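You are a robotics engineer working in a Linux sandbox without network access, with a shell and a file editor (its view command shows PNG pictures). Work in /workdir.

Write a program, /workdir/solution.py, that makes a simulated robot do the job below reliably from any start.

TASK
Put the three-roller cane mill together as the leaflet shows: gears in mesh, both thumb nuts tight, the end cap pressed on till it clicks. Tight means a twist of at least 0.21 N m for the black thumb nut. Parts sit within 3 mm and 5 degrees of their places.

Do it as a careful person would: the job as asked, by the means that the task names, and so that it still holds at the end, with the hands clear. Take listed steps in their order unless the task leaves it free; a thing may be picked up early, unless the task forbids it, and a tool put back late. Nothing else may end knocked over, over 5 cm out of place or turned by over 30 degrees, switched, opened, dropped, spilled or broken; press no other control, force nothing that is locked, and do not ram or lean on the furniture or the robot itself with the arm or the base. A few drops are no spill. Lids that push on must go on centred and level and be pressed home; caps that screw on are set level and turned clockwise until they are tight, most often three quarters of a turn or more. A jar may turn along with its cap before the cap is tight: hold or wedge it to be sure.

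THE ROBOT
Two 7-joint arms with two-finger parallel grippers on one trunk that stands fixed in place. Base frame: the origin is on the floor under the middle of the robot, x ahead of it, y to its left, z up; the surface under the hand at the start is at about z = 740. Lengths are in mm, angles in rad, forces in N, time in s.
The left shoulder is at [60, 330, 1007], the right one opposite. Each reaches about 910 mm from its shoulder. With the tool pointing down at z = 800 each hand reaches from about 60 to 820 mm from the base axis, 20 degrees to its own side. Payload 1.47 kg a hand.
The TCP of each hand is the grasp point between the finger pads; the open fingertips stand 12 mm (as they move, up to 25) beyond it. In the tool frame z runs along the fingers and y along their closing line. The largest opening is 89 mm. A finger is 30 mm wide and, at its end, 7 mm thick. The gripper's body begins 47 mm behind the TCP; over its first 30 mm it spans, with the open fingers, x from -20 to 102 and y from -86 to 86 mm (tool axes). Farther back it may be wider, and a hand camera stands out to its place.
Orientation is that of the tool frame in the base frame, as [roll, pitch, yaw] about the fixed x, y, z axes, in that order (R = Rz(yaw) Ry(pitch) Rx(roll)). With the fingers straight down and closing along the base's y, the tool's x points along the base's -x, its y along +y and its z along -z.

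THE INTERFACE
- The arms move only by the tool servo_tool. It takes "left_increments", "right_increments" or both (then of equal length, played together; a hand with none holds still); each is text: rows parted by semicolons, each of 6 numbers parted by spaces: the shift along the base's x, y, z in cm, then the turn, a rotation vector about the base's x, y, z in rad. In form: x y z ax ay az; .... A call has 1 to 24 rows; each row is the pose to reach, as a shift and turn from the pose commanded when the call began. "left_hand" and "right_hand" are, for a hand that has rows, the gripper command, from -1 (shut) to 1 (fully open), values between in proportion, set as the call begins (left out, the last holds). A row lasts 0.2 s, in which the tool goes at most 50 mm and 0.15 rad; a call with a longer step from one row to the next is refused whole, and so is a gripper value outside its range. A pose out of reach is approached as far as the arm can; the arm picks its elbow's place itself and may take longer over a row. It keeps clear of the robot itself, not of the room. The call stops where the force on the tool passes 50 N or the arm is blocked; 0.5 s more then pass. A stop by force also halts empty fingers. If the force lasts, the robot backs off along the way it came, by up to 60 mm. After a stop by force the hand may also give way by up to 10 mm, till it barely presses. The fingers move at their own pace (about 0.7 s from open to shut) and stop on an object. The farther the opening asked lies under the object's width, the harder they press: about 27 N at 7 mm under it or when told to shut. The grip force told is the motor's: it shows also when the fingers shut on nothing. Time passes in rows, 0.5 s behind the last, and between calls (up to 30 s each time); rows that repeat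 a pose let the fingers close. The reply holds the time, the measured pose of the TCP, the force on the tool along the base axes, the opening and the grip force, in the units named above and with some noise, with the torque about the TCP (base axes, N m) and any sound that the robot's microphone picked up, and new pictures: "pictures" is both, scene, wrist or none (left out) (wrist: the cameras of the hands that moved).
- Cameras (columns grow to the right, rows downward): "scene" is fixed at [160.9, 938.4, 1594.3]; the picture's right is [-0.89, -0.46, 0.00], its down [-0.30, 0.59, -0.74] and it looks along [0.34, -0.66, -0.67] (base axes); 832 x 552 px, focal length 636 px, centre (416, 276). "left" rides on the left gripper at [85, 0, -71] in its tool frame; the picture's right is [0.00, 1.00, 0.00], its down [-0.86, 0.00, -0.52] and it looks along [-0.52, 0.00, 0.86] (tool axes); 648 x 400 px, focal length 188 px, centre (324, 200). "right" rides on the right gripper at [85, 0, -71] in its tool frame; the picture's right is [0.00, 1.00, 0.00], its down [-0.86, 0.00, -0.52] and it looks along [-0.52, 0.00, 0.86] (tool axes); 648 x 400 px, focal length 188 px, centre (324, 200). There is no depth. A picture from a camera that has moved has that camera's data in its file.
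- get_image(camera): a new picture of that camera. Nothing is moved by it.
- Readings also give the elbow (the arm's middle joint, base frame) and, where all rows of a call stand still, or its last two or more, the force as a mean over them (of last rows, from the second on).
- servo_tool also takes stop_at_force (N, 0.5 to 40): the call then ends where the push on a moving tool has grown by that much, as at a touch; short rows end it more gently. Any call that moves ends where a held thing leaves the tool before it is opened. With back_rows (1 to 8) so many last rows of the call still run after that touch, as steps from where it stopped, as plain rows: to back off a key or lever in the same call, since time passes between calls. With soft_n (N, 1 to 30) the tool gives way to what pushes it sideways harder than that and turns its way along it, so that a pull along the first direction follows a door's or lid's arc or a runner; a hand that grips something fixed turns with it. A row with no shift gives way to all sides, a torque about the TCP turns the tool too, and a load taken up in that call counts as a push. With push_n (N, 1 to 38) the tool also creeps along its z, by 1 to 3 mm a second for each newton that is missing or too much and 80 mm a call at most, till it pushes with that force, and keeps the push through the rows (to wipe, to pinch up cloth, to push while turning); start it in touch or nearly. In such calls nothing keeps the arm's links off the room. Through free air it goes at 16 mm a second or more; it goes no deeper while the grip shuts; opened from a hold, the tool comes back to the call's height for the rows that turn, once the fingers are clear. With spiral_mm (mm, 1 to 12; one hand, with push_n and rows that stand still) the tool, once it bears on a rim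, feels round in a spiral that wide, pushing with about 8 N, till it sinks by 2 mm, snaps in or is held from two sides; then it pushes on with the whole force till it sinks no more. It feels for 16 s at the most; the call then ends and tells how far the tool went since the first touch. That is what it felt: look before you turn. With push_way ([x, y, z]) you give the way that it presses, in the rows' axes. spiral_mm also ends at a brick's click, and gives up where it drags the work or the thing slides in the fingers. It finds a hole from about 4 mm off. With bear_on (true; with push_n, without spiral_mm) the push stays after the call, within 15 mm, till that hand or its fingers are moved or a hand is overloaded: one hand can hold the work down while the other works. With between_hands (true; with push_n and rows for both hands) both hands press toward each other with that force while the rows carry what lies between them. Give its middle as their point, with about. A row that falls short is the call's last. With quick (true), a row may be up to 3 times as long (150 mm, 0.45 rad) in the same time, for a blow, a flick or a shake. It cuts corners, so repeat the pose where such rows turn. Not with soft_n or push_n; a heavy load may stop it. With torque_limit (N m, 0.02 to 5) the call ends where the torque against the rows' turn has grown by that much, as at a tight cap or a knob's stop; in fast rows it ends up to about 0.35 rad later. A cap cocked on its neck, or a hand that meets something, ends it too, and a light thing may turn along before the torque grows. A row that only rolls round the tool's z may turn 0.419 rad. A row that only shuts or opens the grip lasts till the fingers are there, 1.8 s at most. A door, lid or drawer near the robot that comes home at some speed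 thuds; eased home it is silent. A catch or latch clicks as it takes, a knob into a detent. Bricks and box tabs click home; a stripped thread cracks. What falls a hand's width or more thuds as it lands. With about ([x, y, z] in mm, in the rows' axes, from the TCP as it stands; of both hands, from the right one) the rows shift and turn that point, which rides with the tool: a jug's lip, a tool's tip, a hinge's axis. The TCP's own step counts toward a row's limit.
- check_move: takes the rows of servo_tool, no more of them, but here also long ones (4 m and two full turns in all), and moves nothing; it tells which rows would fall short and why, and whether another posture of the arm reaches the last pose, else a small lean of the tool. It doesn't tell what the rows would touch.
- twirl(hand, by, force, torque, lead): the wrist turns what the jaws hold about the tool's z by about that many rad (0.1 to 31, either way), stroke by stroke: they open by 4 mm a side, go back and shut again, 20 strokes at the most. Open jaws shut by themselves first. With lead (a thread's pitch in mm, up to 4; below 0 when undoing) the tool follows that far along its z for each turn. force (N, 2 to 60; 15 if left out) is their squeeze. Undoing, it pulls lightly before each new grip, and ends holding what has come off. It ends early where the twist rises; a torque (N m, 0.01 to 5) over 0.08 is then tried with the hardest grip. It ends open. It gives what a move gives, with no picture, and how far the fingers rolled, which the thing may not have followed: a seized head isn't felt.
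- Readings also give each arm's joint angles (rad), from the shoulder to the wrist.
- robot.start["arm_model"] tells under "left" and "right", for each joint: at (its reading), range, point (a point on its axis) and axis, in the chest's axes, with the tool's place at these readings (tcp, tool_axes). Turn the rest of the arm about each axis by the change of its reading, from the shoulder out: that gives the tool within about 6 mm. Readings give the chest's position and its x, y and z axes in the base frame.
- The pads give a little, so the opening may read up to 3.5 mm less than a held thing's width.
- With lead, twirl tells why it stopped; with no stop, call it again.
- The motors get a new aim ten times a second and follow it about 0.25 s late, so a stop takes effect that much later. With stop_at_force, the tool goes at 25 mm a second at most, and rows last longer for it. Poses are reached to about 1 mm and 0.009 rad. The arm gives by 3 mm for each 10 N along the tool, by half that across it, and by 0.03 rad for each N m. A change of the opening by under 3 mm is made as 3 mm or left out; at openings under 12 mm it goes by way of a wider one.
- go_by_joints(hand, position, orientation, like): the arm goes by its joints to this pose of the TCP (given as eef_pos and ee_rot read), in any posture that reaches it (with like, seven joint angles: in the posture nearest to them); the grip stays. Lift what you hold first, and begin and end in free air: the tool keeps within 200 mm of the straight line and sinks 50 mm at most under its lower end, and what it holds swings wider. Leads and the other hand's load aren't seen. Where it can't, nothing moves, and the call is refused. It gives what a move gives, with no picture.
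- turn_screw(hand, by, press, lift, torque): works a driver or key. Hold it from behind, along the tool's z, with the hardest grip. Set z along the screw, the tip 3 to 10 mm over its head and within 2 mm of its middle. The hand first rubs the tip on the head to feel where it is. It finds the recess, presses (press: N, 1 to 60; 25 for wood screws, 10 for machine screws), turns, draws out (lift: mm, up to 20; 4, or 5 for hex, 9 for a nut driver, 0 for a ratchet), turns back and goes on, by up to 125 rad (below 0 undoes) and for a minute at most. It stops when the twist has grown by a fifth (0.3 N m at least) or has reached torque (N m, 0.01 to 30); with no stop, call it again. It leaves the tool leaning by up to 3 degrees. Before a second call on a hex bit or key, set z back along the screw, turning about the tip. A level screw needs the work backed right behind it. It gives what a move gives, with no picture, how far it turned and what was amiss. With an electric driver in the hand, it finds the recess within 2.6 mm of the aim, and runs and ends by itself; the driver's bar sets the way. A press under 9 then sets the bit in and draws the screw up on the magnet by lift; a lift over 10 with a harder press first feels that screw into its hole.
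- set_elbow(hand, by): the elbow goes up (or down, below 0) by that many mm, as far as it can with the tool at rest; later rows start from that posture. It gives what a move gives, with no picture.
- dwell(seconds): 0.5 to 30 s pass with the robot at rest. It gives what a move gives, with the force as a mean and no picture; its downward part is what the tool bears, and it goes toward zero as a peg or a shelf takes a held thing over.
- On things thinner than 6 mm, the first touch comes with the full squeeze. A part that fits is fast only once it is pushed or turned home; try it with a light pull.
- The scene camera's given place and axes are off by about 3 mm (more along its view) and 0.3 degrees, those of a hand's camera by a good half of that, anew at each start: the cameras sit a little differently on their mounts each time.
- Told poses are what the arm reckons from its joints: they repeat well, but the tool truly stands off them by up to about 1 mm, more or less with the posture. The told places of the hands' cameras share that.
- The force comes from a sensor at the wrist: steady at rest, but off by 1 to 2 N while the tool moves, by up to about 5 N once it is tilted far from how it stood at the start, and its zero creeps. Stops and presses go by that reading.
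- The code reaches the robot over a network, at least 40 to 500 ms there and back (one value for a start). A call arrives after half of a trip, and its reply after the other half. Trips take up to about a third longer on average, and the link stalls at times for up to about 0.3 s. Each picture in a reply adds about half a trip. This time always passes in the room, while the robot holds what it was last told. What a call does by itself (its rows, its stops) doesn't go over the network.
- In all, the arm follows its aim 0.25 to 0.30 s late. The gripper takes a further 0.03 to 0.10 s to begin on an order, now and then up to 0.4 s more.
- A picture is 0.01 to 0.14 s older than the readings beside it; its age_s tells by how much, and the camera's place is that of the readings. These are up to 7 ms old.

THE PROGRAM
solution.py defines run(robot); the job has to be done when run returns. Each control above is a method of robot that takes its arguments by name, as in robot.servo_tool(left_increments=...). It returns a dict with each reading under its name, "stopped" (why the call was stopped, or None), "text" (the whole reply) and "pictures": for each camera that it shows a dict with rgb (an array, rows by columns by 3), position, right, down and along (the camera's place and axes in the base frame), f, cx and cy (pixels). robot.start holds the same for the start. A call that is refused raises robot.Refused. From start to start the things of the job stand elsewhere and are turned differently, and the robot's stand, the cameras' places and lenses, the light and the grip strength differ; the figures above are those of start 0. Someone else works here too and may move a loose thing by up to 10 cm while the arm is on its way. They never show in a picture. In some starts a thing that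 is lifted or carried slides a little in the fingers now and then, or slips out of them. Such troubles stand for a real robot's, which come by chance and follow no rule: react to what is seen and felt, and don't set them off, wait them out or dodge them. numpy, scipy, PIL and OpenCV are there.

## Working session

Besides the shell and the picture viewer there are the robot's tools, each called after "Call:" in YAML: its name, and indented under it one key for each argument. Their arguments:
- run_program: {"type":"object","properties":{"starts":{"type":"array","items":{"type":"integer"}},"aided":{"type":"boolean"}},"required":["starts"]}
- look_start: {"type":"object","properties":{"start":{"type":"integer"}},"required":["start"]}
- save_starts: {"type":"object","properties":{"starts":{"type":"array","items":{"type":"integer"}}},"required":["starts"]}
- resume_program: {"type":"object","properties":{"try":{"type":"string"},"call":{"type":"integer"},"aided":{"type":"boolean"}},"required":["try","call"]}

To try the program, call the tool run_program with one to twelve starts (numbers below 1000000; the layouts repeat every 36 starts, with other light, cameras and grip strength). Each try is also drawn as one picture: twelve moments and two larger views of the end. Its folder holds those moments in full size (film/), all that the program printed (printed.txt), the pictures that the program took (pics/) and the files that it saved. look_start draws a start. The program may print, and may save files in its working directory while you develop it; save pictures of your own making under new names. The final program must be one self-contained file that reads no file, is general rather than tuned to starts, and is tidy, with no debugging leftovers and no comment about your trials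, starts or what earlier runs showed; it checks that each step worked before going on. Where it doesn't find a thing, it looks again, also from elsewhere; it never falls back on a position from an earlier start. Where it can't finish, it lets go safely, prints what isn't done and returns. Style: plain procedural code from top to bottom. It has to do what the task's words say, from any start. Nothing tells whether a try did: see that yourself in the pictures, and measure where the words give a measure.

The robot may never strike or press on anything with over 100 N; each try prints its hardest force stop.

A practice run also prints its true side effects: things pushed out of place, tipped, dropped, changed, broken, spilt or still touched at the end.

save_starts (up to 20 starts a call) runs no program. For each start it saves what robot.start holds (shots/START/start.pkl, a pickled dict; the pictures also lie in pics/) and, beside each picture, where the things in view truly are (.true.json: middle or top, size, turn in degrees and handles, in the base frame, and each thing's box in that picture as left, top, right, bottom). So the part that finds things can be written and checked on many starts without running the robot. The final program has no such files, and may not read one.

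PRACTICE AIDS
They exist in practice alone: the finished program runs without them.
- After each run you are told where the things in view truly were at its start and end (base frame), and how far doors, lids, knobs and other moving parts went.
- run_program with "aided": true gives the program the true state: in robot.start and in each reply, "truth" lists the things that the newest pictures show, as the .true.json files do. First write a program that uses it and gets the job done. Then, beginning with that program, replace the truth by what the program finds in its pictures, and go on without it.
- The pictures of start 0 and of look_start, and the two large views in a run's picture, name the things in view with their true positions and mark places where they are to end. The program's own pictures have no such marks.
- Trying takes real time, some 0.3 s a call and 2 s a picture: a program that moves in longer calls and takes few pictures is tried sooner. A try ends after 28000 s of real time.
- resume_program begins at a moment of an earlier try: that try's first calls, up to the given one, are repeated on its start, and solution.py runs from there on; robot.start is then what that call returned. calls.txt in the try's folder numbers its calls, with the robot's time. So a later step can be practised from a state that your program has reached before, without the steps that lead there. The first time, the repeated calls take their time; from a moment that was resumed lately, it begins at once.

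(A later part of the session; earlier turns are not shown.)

```bash
cd /workdir && cat src/50_move* src/60_plan*
```

```text
# ---------------------------------------------------------------- moving the arms

def learn_arm(hand, start):
    model, chest = start['arm_model'][hand], np.array(start['chest position'])
    axes = np.array(model['axis'], float)
    ARMS[hand] = dict(at=np.array(model['at']), limits=np.array(model['range']), points=model['point'] + chest,
                      axes=axes / norm(axes, axis=1, keepdims=True), held=None,
                      tool=frame(model['tcp'] + chest, np.array(model['tool_axes']).T))
    ARMS[hand]['shoulder'] = ARMS[hand]['points'][0]


def forward(hand, joints):
    """The tool's poses for rows of joint angles, and the joints' places and axes."""
    arm, places, axes = ARMS[hand], [], []
    poses = np.tile(np.eye(4), (len(joints), 1, 1))
    for point, axis, angles in zip(arm['points'], arm['axes'], (joints - arm['at']).T):
        places.append(poses[:, :3, :3] @ point + poses[:, :3, 3])
        axes.append(poses[:, :3, :3] @ axis)
        step = np.tile(np.eye(4), (len(joints), 1, 1))
        step[:, :3, :3] = Rotation.from_rotvec(np.outer(angles, axis)).as_matrix()
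        step[:, :3, 3] = point - step[:, :3, :3] @ point
        poses = poses @ step
    return poses @ arm['tool'], np.stack(places, 1), np.stack(axes, 1)


def wrists(poses):
    return poses[..., :3, 3] - 247 * poses[..., :3, 2]


def solve_joints(hand, poses):
    """Joint angles for tool poses, with the elbow straight above the arm, and which of the poses they reach."""
    arm, poses = ARMS[hand], np.array(poses)
    way = wrists(poses) - arm['shoulder']
    joints = np.tile([0, 0.3, 0, 1.5, 0, 1.2, 0], (len(poses), 1))
    joints[:, 0] = np.arctan2(way[:, 1], way[:, 0]) * arm['axes'][0, 2]
    now, _, axes = forward(hand, joints)
    twist = now[:, :3, :3].transpose(0, 2, 1) @ poses[:, :3, :3]
    joints[:, 6] = np.arctan2(twist[:, 1, 0] - twist[:, 0, 1], twist[:, 0, 0] + twist[:, 1, 1]) * (axes[0, 6] @ now[0, :3, 2])
    for _ in range(16):
        now, places, axes = forward(hand, joints)
        error = np.c_[(poses - now)[:, :3, 3] / 300, np.cross(now[:, :3, :3], poses[:, :3, :3], axis=1).sum(2) / 2]
        moves = np.concatenate([np.cross(axes, now[:, None, :3, 3] - places) / 300, axes], 2)
        moves[:, 2] = 0
        change = (moves @ np.linalg.solve(moves.transpose(0, 2, 1) @ moves + 2e-3 * np.eye(6), error[..., None]))[..., 0]
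        joints += change / np.maximum(1, np.abs(change).max(1, keepdims=True) / 0.4)
        joints[:, :6] = np.clip(joints[:, :6], arm['limits'][:6, 0] + 0.04, arm['limits'][:6, 1] - 0.04)
    joints[:, 6] = wrap(joints[:, 6])
    apart = norm((wrists(poses) - ARMS[other_hand(hand)]['shoulder'])[:, :2], axis=1) > 260
    return joints, (np.abs(error).max(1) < 3e-3) & apart & (way[:, 0] > 0)


def spare_reach(hand, poses):
    """How much farther from the shoulder the wrist could be."""
    way, along = wrists(poses) - ARMS[hand]['shoulder'], poses[..., :3, 2]
    ahead = (way * along).sum(-1)
    return 642 - np.hypot(np.sqrt((way * way).sum(-1) - ahead ** 2) - 76, ahead)


def raised(hand, pose, height):
    """The pose at another height, drawn toward the shoulder as far as the arm's reach demands."""
    pose = shifted(pose, UP * (height - pose[2, 3]))
    inward = (ARMS[hand]['shoulder'] - pose[:3, 3]) * [1, 1, 0]
    for _ in range(100):
        if spare_reach(hand, pose) > 0:
            break
        pose = shifted(pose, 3 * inward / norm(inward))
    return pose


def grown(heights, margin):
    size = 2 * round(margin * 2 / PLAN_STEP) + 1
    return cv2.dilate(heights, cv2.getStructuringElement(cv2.MORPH_ELLIPSE, (size, size)))


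def wary_heights():
    """Heights to keep above in free air, which allow for loose parts having been moved."""
    fixed = [thing for thing in THINGS if thing['kind'] in ('bed', 'leaflet') or 'seat' in thing]
    return np.maximum(grown(height_map(), 20), cv2.dilate(height_map(*fixed), np.ones((141, 141))))


def clearance(points, poses, heights):
    """For each pose, how high the points that ride with it stay over a height map."""
    result = []
    for k in range(0, len(poses), 100):
        some = np.array(poses[k:k + 100])
        moved = points @ some[:, :3, :3].transpose(0, 2, 1) + some[:, None, :3, 3]
        result.append((moved[..., 2] - TABLE - heights[cells_of(moved)]).min(1))
    return np.concatenate(result)


def act(control, **arguments):
    NOW['reading'] = getattr(NOW['robot'], control)(**arguments)
    NOW['calls'] = NOW.get('calls', 0) + 1  #DEV
    return NOW['reading']


def tool(hand):
    return tool_pose(NOW['reading'], hand)


def gap(hand):
    return NOW['reading'][hand + '_opening']


def holding(hand):
    held = ARMS[hand]['held']
    return held is not None and abs(gap(hand) - held['width']) < 4


def laden_cloud(hand):
    """Points all over a hand and what it holds."""
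    held = ARMS[hand]['held']
    return np.vstack([hand_cloud(gap(hand))] + ([apply(held['grip'], SHAPES[held['kind']]['cloud'][::3])] if held else []))


def follow(hand, poses, step=45.0, opening=None, commanded=None, **options):
    """Leads the tool through poses, step mm a row at the most. Returns why it was stopped, or None.

    commanded is the pose last asked for, where the tool may be held off it.
    """
    path = [tool(hand) if commanded is None else commanded]
    for pose in poses:
        last = path[-1]
        shift, turn = (pose - last)[:3, 3], rot_vector(pose[:3, :3] @ last[:3, :3].T)
        count = int(max(norm(shift) / step, norm(turn) / 0.125)) + 1
        path += [frame(last[:3, 3] + shift * k / count, rot(turn * k / count) @ last[:3, :3]) for k in range(1, count + 1)]
    if opening is not None:
        options[hand + '_hand'] = float(np.clip(2 * opening / FULL_OPENING - 1, -1, 1))
    for k in range(0, len(path) - 1, 24):
        rows = [np.r_[(pose - path[k])[:3, 3] / 10, rot_vector(pose[:3, :3] @ path[k][:3, :3].T)] for pose in path[k + 1:k + 25]]
        options[hand + '_increments'] = '; '.join(' '.join('%.4f' % value for value in row) for row in rows)
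        stopped = act('servo_tool', **options)['stopped']
        if stopped:
            break
    note('  follow', hand, len(path) - 1, tool(hand), 'err', (tool(hand) - path[-1])[:3, 3], 'F', NOW['reading'][hand + '_force'], 'op', gap(hand), NOW['reading'][hand + '_gripper_force'], 'q', np.round(NOW['reading'][hand + '_joint angles'], 1), stopped or '', extra_text())  #DEV
    if ARMS[hand]['held'] and not holding(hand):
        raise RuntimeError('the %s slipped out of the fingers' % ARMS[hand]['held']['kind'])
    return stopped


def ways_along(poses):
    """How far it is to each pose from the first; a turn counts as a way too."""
    moves = np.diff(poses, axis=0)
    return np.r_[0, np.cumsum(np.maximum(norm(moves[:, :3, 3], axis=1), 130 * norm(moves[:, :3, :3], axis=(1, 2))))]


def lifted(hand, poses, points, heights):
    """A path raised till the points that ride with it clear the heights."""
    ways = ways_along(poses * [[1], [1], [0], [1]])
    for _ in range(3):
        levels = poses[:, 2, 3] + np.maximum(0, 15 - clearance(points, poses, heights))
        levels = (levels - 1.5 * np.abs(ways - ways[:, None])).max(1)
        poses = np.array([raised(hand, pose, level) for pose, level in zip(poses, levels)])
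    return poses


def low_paths(hand, even, points):
    """Paths for carrying a part, first those from which it would fall least far and onto the bare table."""
    held, heights, paths = ARMS[hand]['held'], grown(height_map(), 18), []
    aside, phase = np.cross(UP, (even[-1] - even[0])[:3, 3]), np.linspace(0, np.pi, len(even))
    for bow, sway in shift_grid(steps(0.45, 0.15), steps(0.15, 0.15))[:, :2]:
        path = even.copy()
        path[:, :3, 3] += np.outer(bow * np.sin(phase) + sway * np.sin(2 * phase), aside)
        path[1:-1, 2, 3] = TABLE
        path = lifted(hand, path, points, heights)
        part = (path @ held['grip']) @ np.r_[SHAPES[held['kind']]['middle'], 1]
        risk = 40 + part[:, 2] - TABLE + 100 * (heights[cells_of(part)] > 0) + 10 * np.maximum(0, 20 - NOW['table'][cells_of(part)])
        paths.append((risk[1:] @ np.diff(ways_along(path * [[1], [1], [0], [1]])), path))
    return [path for _, path in sorted(paths, key=lambda p: p[0])]


def travel(hand, goal, opening=None):
    """Goes over everything to a pose in free air: with a part low and slowly, else high and fast."""
    start, points, held = tool(hand), laden_cloud(hand), ARMS[hand]['held']
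    if opening is not None:
        points = np.vstack([points, hand_cloud(opening)])
    ends, roll = solve_joints(hand, [start, goal])[0], NOW['reading'][hand + '_joint angles'][6]
    ends[0, 6] = roll + wrap(ends[0, 6] - roll)
    count = int(ways_along(forward(hand, np.linspace(*ends, 41))[0])[-1] / (16 if held else 30)) + 2
    even = np.array([start, *forward(hand, np.linspace(*ends, count + 1))[0][1:-1], goal])
    for path in low_paths(hand, even, points) if held else [lifted(hand, even, points, wary_heights())]:
        if not held or solve_joints(hand, path[1:-1])[1].all():
            break
    else:
        path = lifted(hand, even, points, wary_heights())
    up, down = ([raised(hand, pose, z) for z in np.linspace(pose[2, 3], top[2, 3], int((top - pose)[2, 3] / 45) + 2)[1:]]
                for pose, top in ((start, path[0]), (goal, path[-1])))
    note('travel', hand, 'heights', np.round(path[::3, 2, 3] - TABLE).astype(int).tolist())  #DEV
    tight = clearance(points, [goal], grown(height_map(), 12))[0] < 0
    if (follow(hand, [*up, *path] + [*down[::-1], goal] * (not tight), 22 if held else 45, opening)
            or tight and follow(hand, [*down[::-1], goal], 10, stop_at_force=12)):
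        raise RuntimeError('the %s arm was stopped on its way' % hand)
    if not arrived(hand, goal) and (follow(hand, [goal], 10, stop_at_force=12) or not arrived(hand, goal)):
        raise RuntimeError('the %s arm fell short' % hand)


def arrived(hand, goal):
    miss = inv(goal) @ tool(hand)
    return norm(miss[:3, 3]) < 5 and norm(rot_vector(miss[:3, :3])) < 0.04


def look(hand):
    reply = NOW['robot'].get_image(camera=hand)
    if not ARMS[hand]['calibrated'] and gap(hand) > FULL_OPENING - 3:
        calibrate(hand, reply['pictures'][hand], NOW['reading'])
    view = hand_view(hand, reply['pictures'][hand], NOW['reading'])
    NOW['calls'], NOW['truth'] = NOW.get('calls', 0) + 1, reply.get('truth')  #DEV
    view['name'] = '%03d_%s' % (NOW['calls'], hand)  #DEV
    dev_view(view, hand)  #DEV
    return view


def outward(hand, place):
    way = place - ARMS[hand]['shoulder']
    return np.arctan2(way[1], way[0])


def park(hand):
    """Takes a hand out of the way, and unwinds its shoulder if that has twisted."""
    place = ARMS[hand]['shoulder'] + [400, 190 * np.sign(ARMS[hand]['shoulder'][1]), 60]
    pose = frame(place, hand_turn(outward(hand, place)))
    if not arrived(hand, pose):
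        travel(hand, pose)
    if twisted(hand):
        act('go_by_joints', hand=hand, position=place.tolist(), like=solve_joints(hand, [pose])[0][0].tolist(),
            orientation=Rotation.from_matrix(pose[:3, :3]).as_euler('xyz').tolist())
        note('UNWOUND', hand, tool(hand), np.round(NOW['reading'][hand + '_joint angles'], 1), NOW['reading']['stopped'])  #DEV


def twisted(hand):
    return abs(NOW['reading'][hand + '_joint angles'][2]) > 1.0


def make_way(hand):
    """Gets both arms ready for this one to work."""
    park(other_hand(hand))
    if twisted(hand):
        park(hand)


def other_hand(hand):
    return HANDS[hand == 'left']


# ---------------------------------------------------------------- choosing how to hold and where to put

def make_hold(width, point, tilt, across, depth, yaw=0.0, cost=4.0, seats=False):
    """A way to hold a part by a width: its point lies across from the pads' middle, and depth behind their tips.

    grip is the part's pose in the tool frame. seats tells whether the part can be fitted so.
    """
    turn = hand_turn(yaw, tilt)
    return dict(grip=inv(frame(point - turn @ [across, 0, finger_reach(width) - depth], turn)),
                width=width, cost=cost, seats=seats, failures=dict.fromkeys(HANDS, 0))


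def top_hold(width, floor, tilt=0.0, yaw=0.0, x=0.0, cost=0.0, seats=True):
    """A hold from above at x, with the fingertips down to floor."""
    across = max(-8, -16 * tilt)
    height = floor + 5 * np.cos(tilt) + (11 + across) * np.sin(tilt) + 4
    return make_hold(width, np.array([x, 0, height]), tilt, across, 8, yaw, cost + 4 * tilt, seats)


def side_holds(width, z, rows, x=0.0, yaw=0.0):
    """Holds across a round part's axis, for one that lies or is upside down; each row gives tilt, across and depth."""
    return [make_hold(width, np.array([x, 0, z]), *row, yaw, 4 + k / 4) for k, row in enumerate(rows)]


TILTS = (0.0, 0.25, 0.5, 0.7)
ROLLER_HOLDS = [top_hold(16, 79, tilt) for tilt in TILTS] + side_holds(
    45.4, 52, [(-0.8, 0, 14.5), (1.05, 0, 14.5), (1.57, 0, 14.5), (2.0, 0, 14.5), (2.34, 0, 14.5), (-1.15, 0, 14.5)])
HOLDS = {
    'dark roller': ROLLER_HOLDS,
    'pale roller': ROLLER_HOLDS,
    'pillar': [top_hold(24, 52, tilt) for tilt in TILTS]
    + side_holds(24, 52, [(-0.8, -7, 8), (1.05, 6, 7.5), (1.57, 0, 9), (2.1, -6, 7.5), (2.34, -7, 8)]),
    'plate': [top_hold(40, 2, tilt, 0, x, abs(x) / 20, not tilt) for tilt in TILTS for x in (0, -30, 30)],
    'bush': [top_hold(32, 13.5)] + [top_hold(32, 8, tilt, seats=False) for tilt in TILTS[1:]]
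    + side_holds(32, 17.5, [(1.57, 0, 10), (1.21, 0, 9), (2.1, -4, 9), (-1.0, -4, 9)])
    + side_holds(22, 5, [(-1.99, -9, 4.5), (np.pi, 0, 6), (-2.6, -8, 5)]),
    'nut': [top_hold(32, 4, tilt) for tilt in TILTS]
    + side_holds(31.4, 9.5, [(1.57, -5, 8), (2.1, -5, 8), (-1.0, -5, 8)])
    + side_holds(31.4, 7.5, [(-1.99, -9, 4.5), (np.pi, 0, 5.5), (-2.6, -9, 4.5)]),
    'gear': [top_hold(54.8, 1.5, tilt, k * np.pi / 6, seats=not tilt) for tilt in TILTS for k in range(3)],
    'crank': [top_hold(16, 5, tilt, np.pi, 31, seats=not tilt) for tilt in TILTS]
    + [top_hold(16, 6, tilt, yaw, 45, 2, False) for tilt in TILTS for yaw in (0, np.pi)]
    + [hold for yaw in (np.pi / 2, -np.pi / 2)
       for hold in side_holds(24, 44, [(1.05, 6, 7.5), (1.57, 0, 9), (2.1, -6, 7.5), (-1.0, -6, 7.5)], 118, yaw)],
    'cap': [top_hold(22, 3, tilt, seats=not tilt) for tilt in TILTS]
    + side_holds(22, 7, [(1.57, -6, 7), (2.1, -7, 6), (-1.0, -7, 6), (-1.99, -9, 4.5), (np.pi, 0, 7), (-2.6, -9, 4.5)]),
}
# How each part may be turned when it is put down. A squat one that is let go at a lean falls onto its foot.
LANDINGS = {kind: [(0, 0, 0)] for kind in HOLDS}
LANDINGS.update({kind: [(0, sign * pitch, 0) for pitch in pitches for sign in (1, -1)[:1 + (0 < pitch < 3)]] for kind, pitches in (
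    ('dark roller', (0, np.pi / 2)), ('pale roller', (0, np.pi / 2)), ('pillar', (0, np.pi / 2)),
    ('bush', (0, 0.42, np.pi / 2, 1.21, np.pi)), ('nut', (0, 0.6, np.pi / 2, np.pi)), ('cap', (0, 0.6, np.pi / 2, 1.77, np.pi)))})
LANDINGS['crank'] = [rot_vector(rest[:3, :3]) for rest in SHAPES['crank']['rests'][1:]]
SPARE_OPENING = 14
REGRIP = 8.0       # the cost of putting a part down and taking it anew
STROKE = 1.5       # how far a nut is turned in one grip
CRANK_WAY = heading(-0.9)  # the bed's ends are alike; the crank is put over the one to the right, as in the leaflet


def alike(pose, period, ends=(np.eye(4),)):
    """A part's pose, and those turned about its axis, or end for end, that are as good."""
    return [pose @ end @ frame(turn=UP * a) for end in ends for a in np.arange(0, 2 * np.pi - 0.01, period or np.pi / 12)]


def poses_of(thing):
    return alike(thing['pose'], SHAPES[thing['kind']]['period'], SHAPES[thing['kind']]['ends'])


def room_maps(heights):
    return [grown(heights, margin) for margin in (1.5, 4.5, 9, 15)]


def rate(hand, poses, points, rooms, lift):
    """The cost of each tool pose, from its room among the heights and the arm's ease; inf if it can't be."""
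    poses, costs = np.array(poses), np.full(len(poses), np.inf)
    above = poses.copy()
    above[:, 2, 3] += lift
    fit = np.flatnonzero((spare_reach(hand, poses) > 0) & (spare_reach(hand, above) > 0)
                         & (poses[:, 2, 2] < -0.35) & (np.abs(poses[:, 2, 1]) < 0.3))
    if len(fit):
        fit = fit[clearance(points, poses[fit], rooms[0]) > -0.5]
    if len(fit):
        joints, reached = solve_joints(hand, poses[fit])
        roll, now = joints[:, 6], NOW['reading'][hand + '_joint angles'][6]
        room = sum(clearance(points, poses[fit], heights) > -0.5 for heights in rooms[1:])
        costs[fit] = (np.array([9, 3, 1, 0])[room] + 0.2 * np.abs(roll - now) + np.maximum(0, np.abs(roll) - 2)
                      + 0.7 * np.abs(joints[:, 4]) + 3 * np.maximum(0, joints[:, 3] - 2.7) + 20 * np.abs(poses[fit, 2, 1])
                      + np.maximum(0, 1 - spare_reach(hand, above[fit]) / 12))
        costs[fit[~reached | (np.abs(roll) > 2.75)]] = np.inf
    return costs


def costs_of(hand, hold, poses, rooms, lift=50, points=np.zeros((0, 3))):
    """The cost of each of a part's poses for a hand with that hold."""
    if 'cloud' not in hold:
        hold['cloud'] = hand_cloud(hold['width'] + SPARE_OPENING)
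    return rate(hand, np.array(poses) @ inv(hold['grip']), np.vstack([hold['cloud'], points]), rooms, lift)


def cheapest(costs, poses):
    return costs.min(), poses[costs.argmin()]


def best_pick(hand, hold, thing, rooms):
    return cheapest(costs_of(hand, hold, poses_of(thing), rooms), poses_of(thing))


def seats_for(kind, x):
    """The poses in which a part is in its place on the bed."""
    yaw = np.pi / 12 if kind == 'gear' and x else 0.0
    return alike(the_bed()['pose'] @ upright(x, 0, SEAT_HEIGHTS[kind], yaw), min(SHAPES[kind]['period'], np.pi))


def roller_under(seat):
    return min((thing for thing in THINGS if thing['kind'] in SQUARES), key=lambda t: norm((t['pose'] - seat)[:2, 3]))


def on_square(seat):
    """The pose above a seat in which a gear or the crank has just slipped onto its roller's square."""
    roller = roller_under(seat)
    top = apply(roller['pose'], SQUARES[roller['kind']]['lines'][0][0])[2]
    return upright(*seat[:2, 3], top - 9, yaw_of(seat) + wrap(yaw_of(roller['pose']) - yaw_of(seat), np.pi / 2))


def best_seat(hand, hold, kind, x, heights):
    """The cost of fitting a part so held at x, and its pose there. A nut is held aslant only where it has to be."""
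    if x is None or not hold['seats'] or (kind == 'nut' and hold is not HOLDS[kind][0] and any(
            best_seat(one, HOLDS[kind][0], kind, x, heights)[0] < np.inf for one in {hand, builder()})):
        return np.inf, None
    seats, heights = seats_for(kind, x), heights.copy()
    heights[cells_of(apply(seats[0], cloud([cylinder(hold['width'] / 2, 0, 0)], 1.0)))] = 0
    rooms = room_maps(heights)
    costs = costs_of(hand, hold, seats, rooms, max(mate_height(seats[0]) + 15, mate_height(seats[0], 45)) - seats[0][2, 3])
    if kind in ('gear', 'nut'):
        turned_seats = [on_square(seat) if kind == 'gear' else seat @ frame(turn=-UP * STROKE) for seat in seats]
        costs = np.maximum(costs, costs_of(hand, hold, turned_seats, rooms, 25))
    if kind == 'crank':
        costs += [6 * (seat[:3, 0] @ CRANK_WAY < 0) for seat in seats]
    return cheapest(costs, seats)


def mate_height(seat, within=9):
    """The height of what stands on the bed at a seat."""
    return TABLE + grown(height_map(*loose()), within)[cells_of(seat[:3, 3])]


def builder():
    """The hand nearest to the mill."""
    return min(HANDS, key=lambda hand: norm(ARMS[hand]['shoulder'] - the_bed()['pose'][:3, 3]))


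def landings(hold, kind):
    """The poses about the origin in which a part so held can be put down, the most upright first."""
    shape, result = SHAPES[kind], []
    for turn in LANDINGS[kind]:
        pose = resting(shape['cloud'], turn)
        pose = shifted(pose, -apply(pose, shape['middle']) * [1, 1, 0])
        at = pose @ inv(hold['grip'])
        if at[2, 2] < -0.35 and abs(at[2, 1]) < 0.1 and apply(at, hand_cloud(hold['width'] + SPARE_OPENING))[:, 2].min() > 0:
            result.append(pose)
    return sorted(result, key=lean_of)


def onward_costs(kind, poses, rooms):
    """The cost of taking a part again at each of like poses, in a hold that gets it a stage further."""
    left = quarter_turns(poses[0])
    holds = [hold for hold in HOLDS[kind] if any(quarter_turns(pose) < left for pose in landings(hold, kind))] or HOLDS[kind][:1]
    costs = np.full(len(poses), np.inf)
    for hold in holds:
        for spin in (0, np.pi)[:1 + (SHAPES[kind]['period'] < 4)]:
            costs = np.minimum(costs, costs_of(builder(), hold, np.array(poses) @ frame(turn=UP * spin), rooms))
    return costs


def clear_spots(hand, radius, heights):
    """Places on the table, apart from each other, that have room and are handy for this hand and the builder."""
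    room, inside = depth_in(heights == 0)[::2, ::2], NOW['table'][::2, ::2]
    near, far = (norm((PLAN - ARMS[h]['shoulder'])[..., :2], axis=2) for h in (builder(), hand))
    worth = (np.minimum(room, 90) - np.maximum(0, near - 600) - np.maximum(0, 400 - near) - np.maximum(0, far - 600) / 4
             - norm(PLAN - tool(hand)[:3, 3], axis=2) / 20)
    worth[(inside < min(radius, 70) + 20) | (near > 660) | (room < 40)] = -np.inf
    spots = []
    while len(spots) < 14 and worth.max() > -np.inf:
        spots.append(PLAN[np.unravel_index(worth.argmax(), worth.shape)])
        worth[norm(PLAN - spots[-1], axis=2) < 55] = -np.inf
    return spots


def best_spot(hand, hold, kind, heights, limit=np.inf):
    """Where and how a hand best puts a part down, to be taken again: the cost from there on, and the pose."""
    shape, rooms, best = SHAPES[kind], room_maps(heights), (limit, None)
    spots = clear_spots(hand, shape['radius'], heights)
    for landing in landings(hold, kind):
        least = REGRIP * (1 + 2 * quarter_turns(landing)) + (0 < quarter_turns(landing) * abs(lean_of(landing) - np.pi / 2) < 1)
        points = apply(hold['grip'], shape['cloud'][::3] + 2 * landing[2, :3])
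        for spot in spots:
            if best[0] < least + 3:
                break
            poses = [pose @ landing for pose in alike(frame(spot), 0)]
            costs = least + costs_of(hand, hold, poses, rooms, 50, points)
            if costs.min() < best[0] and (quarter_turns(landing) or shape['period'] > 2):
                costs += onward_costs(kind, poses, rooms)
            best = min(best, cheapest(costs, poses), key=lambda b: b[0])
    return best if best[1] is not None else (np.inf, None)


def choose_hold(thing, x, hands=HANDS, limit=np.inf):
    """The hand and hold that best get a thing to its seat at x, or else to a spot on the way: cost, hand, hold."""
    best, heights = (limit, None, None), height_map(thing)
    rooms = room_maps(heights)
    for hold in sorted(HOLDS[thing['kind']], key=lambda h: h['cost']):
        for hand in hands:
            cost = hold['cost'] + (hand != builder()) + 2 * hold['failures'][hand]
            if cost < best[0]:
                cost += best_pick(hand, hold, thing, rooms)[0]
            if cost < best[0]:
                onward = best_seat(hand, hold, thing['kind'], x, heights)[0]
                if REGRIP < min(onward, best[0] - cost):
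                    onward = min(onward, best_spot(hand, hold, thing['kind'], heights, best[0] - cost)[0])
                best = min(best, (cost + onward, hand, hold), key=lambda b: b[0])
    return best


def in_the_way(thing, x):
    """A loose part that can be put elsewhere and without which a thing can be taken; or None."""
    points = apply(thing['pose'], SHAPES[thing['kind']]['cloud'][::5])
    for other in loose():
        if other is not thing and other['kind'] in HOLDS and distance(SHAPES[other['kind']]['solids'], other['pose'], points).min() < 70:
            forget(other)
            frees = choose_hold(thing, x)[0] < np.inf
            THINGS.append(other)
            if frees and choose_hold(other, None)[0] < np.inf:
                return other
    return None


def free_slides(thing):
    """The shifts by which a thing can slide over the table and meet nothing; one that rolls goes along its axis only."""
    points = apply(thing['pose'], SHAPES[thing['kind']]['cloud'][::3])
    taken, middle, slides = grown(height_map(thing), 4) > 0, points.mean(0), []
    rolls = quarter_turns(thing['pose']) == 1 and not SHAPES[thing['kind']]['period']
    angles = np.arctan2(*thing['pose'][1::-1, 2]) + np.array([0, np.pi]) if rolls else np.arange(0, 6.2, np.pi / 8)
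    for by in (length * heading(angle) for length in (15, 30, 45, 65, 90) for angle in angles):
        met = [taken[cells_of(points + by * k)].sum() for k in np.linspace(0, 1, 7)]
        if max(met) == met[0] and not met[-1] and NOW['table'][cells_of(middle + by)] >= min(20, NOW['table'][cells_of(middle)]):
            slides.append(by)
    return slides


def best_press(thing, by):
    """How shut fingertips best bear on the middle of a thing all through a slide: cost, hand and pose."""
    shape, rooms = SHAPES[thing['kind']], room_maps(height_map())
    points, middle = apply(thing['pose'], shape['cloud']), marks_of(shape, thing['pose'])[0][1].mean(0)
    middle[2] = points[norm((points - middle)[:, :2], axis=1) < 18, 2].max() + 2
    poses = [frame(middle + UP * 15 * np.sin(tilt), hand_turn(yaw, tilt)) @ frame(-UP * finger_reach(0))
             for tilt in TILTS[:3] for yaw in np.arange(0, 6.2, np.pi / 12)]
    leans, presses = 8 * np.array([np.pi - lean_of(pose) for pose in poses]), []
    for hand in HANDS:
        ends = rate(hand, [shifted(pose, by) for pose in poses], hand_cloud(0), room_maps(height_map(thing)), 30)
        cost, pose = cheapest(np.maximum(rate(hand, poses, hand_cloud(0), rooms, 30), ends) + leans, poses)
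        presses.append((cost, hand, pose))
    return min(presses, key=lambda press: press[0])


def best_slide(thing):
    """The shift that best gets a thing to where it can be taken, or else toward the builder's easy reach; or None."""
    rooms, best = room_maps(height_map(thing)), (np.inf, None)
    for by in free_slides(thing):
        moved = dict(thing, pose=shifted(thing['pose'], by))
        cost = 40 + abs(norm((moved['pose'][:3, 3] - ARMS[builder()]['shoulder'])[:2]) - 500) / 10
        for hold in HOLDS[thing['kind']]:
            if landings(hold, thing['kind']) and hold['cost'] < min(cost, best[0]):
                cost = min(cost, *(hold['cost'] + 4 * (hand != builder()) + best_pick(hand, hold, moved, rooms)[0] for hand in HANDS))
        if cost + norm(by) / 30 < best[0]:
            best = min(best, (cost + norm(by) / 30 + best_press(thing, by)[0], by), key=lambda b: b[0])
    return best[1]
```

```bash
cd /workdir && cat src/70_look*
```

```text
# ---------------------------------------------------------------- keeping track of things

# Where the hands look at the table from: first high up, then lower and from other sides.
LOOKOUTS = [
    [('right', 570, -130, 1060, 0), ('left', 540, 110, 1060, 0), ('left', 600, 400, 1060, 0), ('left', 520, 650, 1060, 0)],
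    [('right', 380, -200, 980, 0), ('right', 650, -300, 980, 0), ('right', 640, -40, 980, 0.6), ('left', 360, 60, 980, -0.7),
     ('left', 640, 200, 980, -0.6), ('left', 360, 330, 980, 0), ('left', 690, 450, 980, 0.2), ('left', 370, 640, 980, 0.7),
     ('left', 600, 700, 980, 0.5)],
]


def take_stock(views):
    """Fits the known things to the views anew, and finds those that have moved or aren't known."""
    for thing in THINGS[:]:
        shape, others = SHAPES[thing['kind']], bodies(thing)
        chosen = best_views(shape, thing['pose'], views, others, 3)
        if thing['kind'] == 'bed':
            fit_mill(chosen)
        elif 'seat' not in thing and chosen:
            thing['pose'] = settle(shape, thing['pose'], chosen, others)
            note('resurvey', thing['kind'], likeness(shape, thing['pose'], chosen, others))  #DEV
            if likeness(shape, thing['pose'], chosen, others) < 0.7 * LEAST_LIKENESS[thing['kind']]:
                forget(thing)
    for kind in SHAPES:
        if lacking(kind):
            find(kind, views)
    for crank in loose():
        if crank['kind'] == 'crank' and lacking('block') and lean_of(crank['pose']) < 0.06:
            # A crank that lies level rests on the block, and hides it.
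            THINGS.append(dict(kind='block', pose=upright(*apply(crank['pose'], [108, 0, 0])[:2], TABLE, yaw_of(crank['pose']))))


def survey(views):
    """Looks over the whole table, and again from nearer if anything is missing; each survey from other places.

    For a part that is needed now even a faint likeness is taken, as it is looked at closely before it is picked up.
    """
    aside = 30 * min(NOW['surveys'], 1) * heading(2.4 * NOW['surveys'])
    NOW['surveys'] += 1
    for lookouts in LOOKOUTS:
        for hand, x, y, z, yaw in lookouts:
            make_way(hand)
            poses = [raised(hand, frame(aside + (x, y, z), hand_turn(yaw, 0.25)), z + up) for up in range(0, 150, 20)]
            travel(hand, first_free(hand, poses, FULL_OPENING), FULL_OPENING)
            views.append(look(hand))
        take_stock(views)
        note('SURVEY lacks', [kind for kind in SHAPES if lacking(kind)])  #DEV
        if not any(lacking(kind) for kind in SHAPES if kind != 'block'):
            break
    for kind in dict(next_step()):
        if lacking(kind):
            find(kind, views, sure=0.65)
    for kind in ('bed', 'leaflet'):
        if lacking(kind):
            raise RuntimeError('the %s is not found' % kind)
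    NOW.setdefault('table', table_extent())


def review(view):
    """Finds those loose things again that a close view shows to have gone from their places."""
    gone = []
    for thing in loose():
        if norm((thing['pose'][:3, 3] - view['eye'])[:2]) < 230 and thing['kind'] != 'leaflet':
            match = colour_match(SHAPES[thing['kind']], thing['pose'], [view], bodies(thing))
            if match is not None and match < 0.3: note('review', thing['kind'], match, thing['pose'])  #DEV
            if match is not None and match < 0.1:
                gone.append(thing)
    for thing in gone:
        forget(thing)
        find(thing['kind'], [view])
        if lacking(thing['kind']):
            THINGS.append(thing)


def mill_shape():
    """The bed with the parts that are fitted to it, as one shape; those that turn only hide things."""
    solids, lines = list(SHAPES['bed']['solids']), list(SHAPES['bed']['lines'])
    for thing in fitted():
        shape, firm = SHAPES[thing['kind']], thing['kind'] not in ('gear', 'crank')
        solids += [dict(solid, mid=apply(thing['seat'], solid['mid']), edged=solid['edged'] and firm) for solid in shape['solids']]
        lines += [apply(thing['seat'], line) for line in shape['lines'] if firm]
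    return dict(SHAPES['bed'], solids=solids, lines=lines, radius=200)


def move_mill(pose):
    the_bed()['pose'] = pose
    for thing in fitted():
        thing['pose'] = pose @ thing['seat']


def fit_mill(views):
    """Measures where the mill stands; it is sought farther afield only if it isn't plainly where it was."""
    shape, others = mill_shape(), [(SHAPES[thing['kind']], thing['pose']) for thing in loose()]
    before, best = the_bed()['pose'], (0.25, None)
    for reach, step, swing in ((4.5, 1.5, 0.016), (18, 2, 0.1), (108, 4, 0.25)):
        pose, _ = search(shape, shifted(before, UP * (TABLE - before[2, 3])), views[-2:],
                         shift_grid(steps(reach, step), steps(reach, step)), np.outer(steps(swing, step / 110), UP),
                         others, spacing=1.5 * step)
        pose, share = refine(shape, pose, views, [3, 3, 0.3, 0, 0, 0.02], others)
        best = max(best, (edge_scores(shape, pose, views, [pose], others)[0], pose), key=lambda b: b[0])
        note('mill', pose, 'moved', (pose - before)[:3, 3], 'share', share, 'edges', edge_scores(shape, pose, views, [pose], others)[0])  #DEV
        [dev_draw('mill', view, [(shape, pose)]) for view in views[-1:]]  #DEV
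        if best[0] > 0.47:
            break
    if best[1] is None:
        raise RuntimeError('the mill does not look as it should')
    move_mill(best[1])


def fit_square(roller, views):
    """Measures how a fitted roller's square is turned. Returns how far it stands off its place."""
    shape, others = SQUARES[roller['kind']], bodies(roller)
    views = [view for view in views if seen(view, apply(roller['pose'], ring(4, shape['top'])), others).all()]
    if not views:
        return np.zeros(3)
    pose, _ = search(shape, roller['pose'], views, shift_grid(steps(2, 0.5), steps(2, 0.5)),
                     np.outer(steps(np.pi / 4, 0.05), UP), others, spacing=1.5)
    pose, share = refine(shape, pose, views, [0.5, 0.5, 0.2, 0, 0, 0.05], others, reaches=(1, 1))
    note('square', roller['kind'], roller['seat'][0, 3], np.degrees(wrap(yaw_of(pose), np.pi / 2)), (pose - roller['pose'])[:3, 3], share, edge_scores(shape, pose, views, [pose], others))  #DEV
    dev_draw('square %d' % roller['seat'][0, 3], views[-1], [(shape, pose)], 4, 10)  #DEV
    roller['seat'] = upright(*roller['seat'][:3, 3], yaw_of(pose) - yaw_of(the_bed()['pose']))
    roller['pose'] = the_bed()['pose'] @ roller['seat']
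    return (pose - roller['pose'])[:3, 3] * [1, 1, 0]


def fit_held(hand, view):
    """Measures how a part sits in the fingers: sideways when it is freshly gripped, later how far it has slid down."""
    held, view = ARMS[hand]['held'], dict(view, hand=view['hand'][:1])
    fresh = 'gripped' not in held
    shape, before, others = SHAPES[held['kind']], view['tool'] @ held.get('gripped', held['grip']), bodies()
    axes = rot(UP * np.arctan2(-view['tool'][0, 1], view['tool'][1, 1]))
    swings = not fresh and (shape['radius'] > 45 or shape['top'] > 50)
    shifts = shift_grid(steps(4, 0.5), [0], axes=axes) if fresh else shift_grid([0], [0], np.arange(-10, 1.1, 0.5))
    pose, _ = search(shape, before, [view], shifts, np.outer(steps(0.08 * swings, 0.01), axes[:, 1]), others,
                     apply(view['tool'], UP * 14))
    spread = [2, 0.4, 0.1] if fresh else [0.6 if swings else 0.15, 0.3, 3]
    spread += [0.004, 0.03 if swings else 0.004, 0.05 * (0 < shape['period'] != np.pi)]
    pose, share = refine(shape, pose, [view], spread, others, axes, before if fresh else None, (1.5, 1.5, 1, 1))
    note('held', 'fresh' * fresh, held['kind'], 'change', (apply(pose, apply(inv(inv(view['tool']) @ before), UP * 14)) - apply(view['tool'], UP * 14)) @ axes, np.degrees(rot_vector(pose[:3, :3] @ before[:3, :3].T) @ axes), 'share', share, 'edges', edge_scores(shape, pose, [view], [pose], others)[0])  #DEV
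    dev_draw('held', view, [(shape, pose)])  #DEV
    held['grip'] = inv(view['tool']) @ pose
    held.setdefault('gripped', held['grip'])


def is_seated(thing, view):
    """Whether a fitted part is seen down in its seat."""
    shape, others = SHAPES[thing['kind']], bodies(thing)
    pose, _ = search(shape, thing['pose'], [view], shift_grid([0], [0], np.arange(-2, 16, 0.5)), others=others)
    pose, _ = refine(shape, pose, [view], [0.2, 0.2, 2, 0, 0, 0.03 * (shape['period'] > 0)], others, reaches=(1.5, 1, 1))
    note('SEATED', thing['kind'], (pose - thing['pose'])[:3, 3], np.degrees(wrap(yaw_of(pose) - yaw_of(thing['pose']))), 'like', likeness(shape, pose, [view], others))  #DEV
    dev_draw('seated', view, [(shape, pose)])  #DEV
    return (pose - thing['pose'])[2, 3] < 8 and likeness(shape, pose, [view], others) > 0.2


def first_free(hand, poses, opening=None):
    """The first of the poses that a hand can take up in free air."""
    points = np.vstack([laden_cloud(hand), hand_cloud(opening or gap(hand))])
    heights = grown(height_map(), 18) if ARMS[hand]['held'] else wary_heights()
    joints, reached = solve_joints(hand, poses)
    fit = (clearance(points, poses, heights) > 15) & reached & (np.abs(joints[:, 6]) < 2.9)
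    if not fit.any():
        raise RuntimeError('the %s hand gets no view' % hand)
    return poses[fit.argmax()]


def look_from_above(hand, target, height, turn=None, opening=None):
    """A picture with the camera over a target, about height above it, and if it can be with the hand so turned."""
    turns = [hand_turn(outward(hand, target) + aside) for aside in (0, 1.6, -1.6, 2.6)]
    poses = [frame(target + UP * height - turn @ ARMS[hand]['mount'][:3, 3], turn) for turn in [turn] * (turn is not None) + turns]
    poses = [raised(hand, pose, pose[2, 3] + up) for pose in poses for up in range(0, 300, 15)]
    travel(hand, first_free(hand, poses, opening), opening)
    return look(hand)
```

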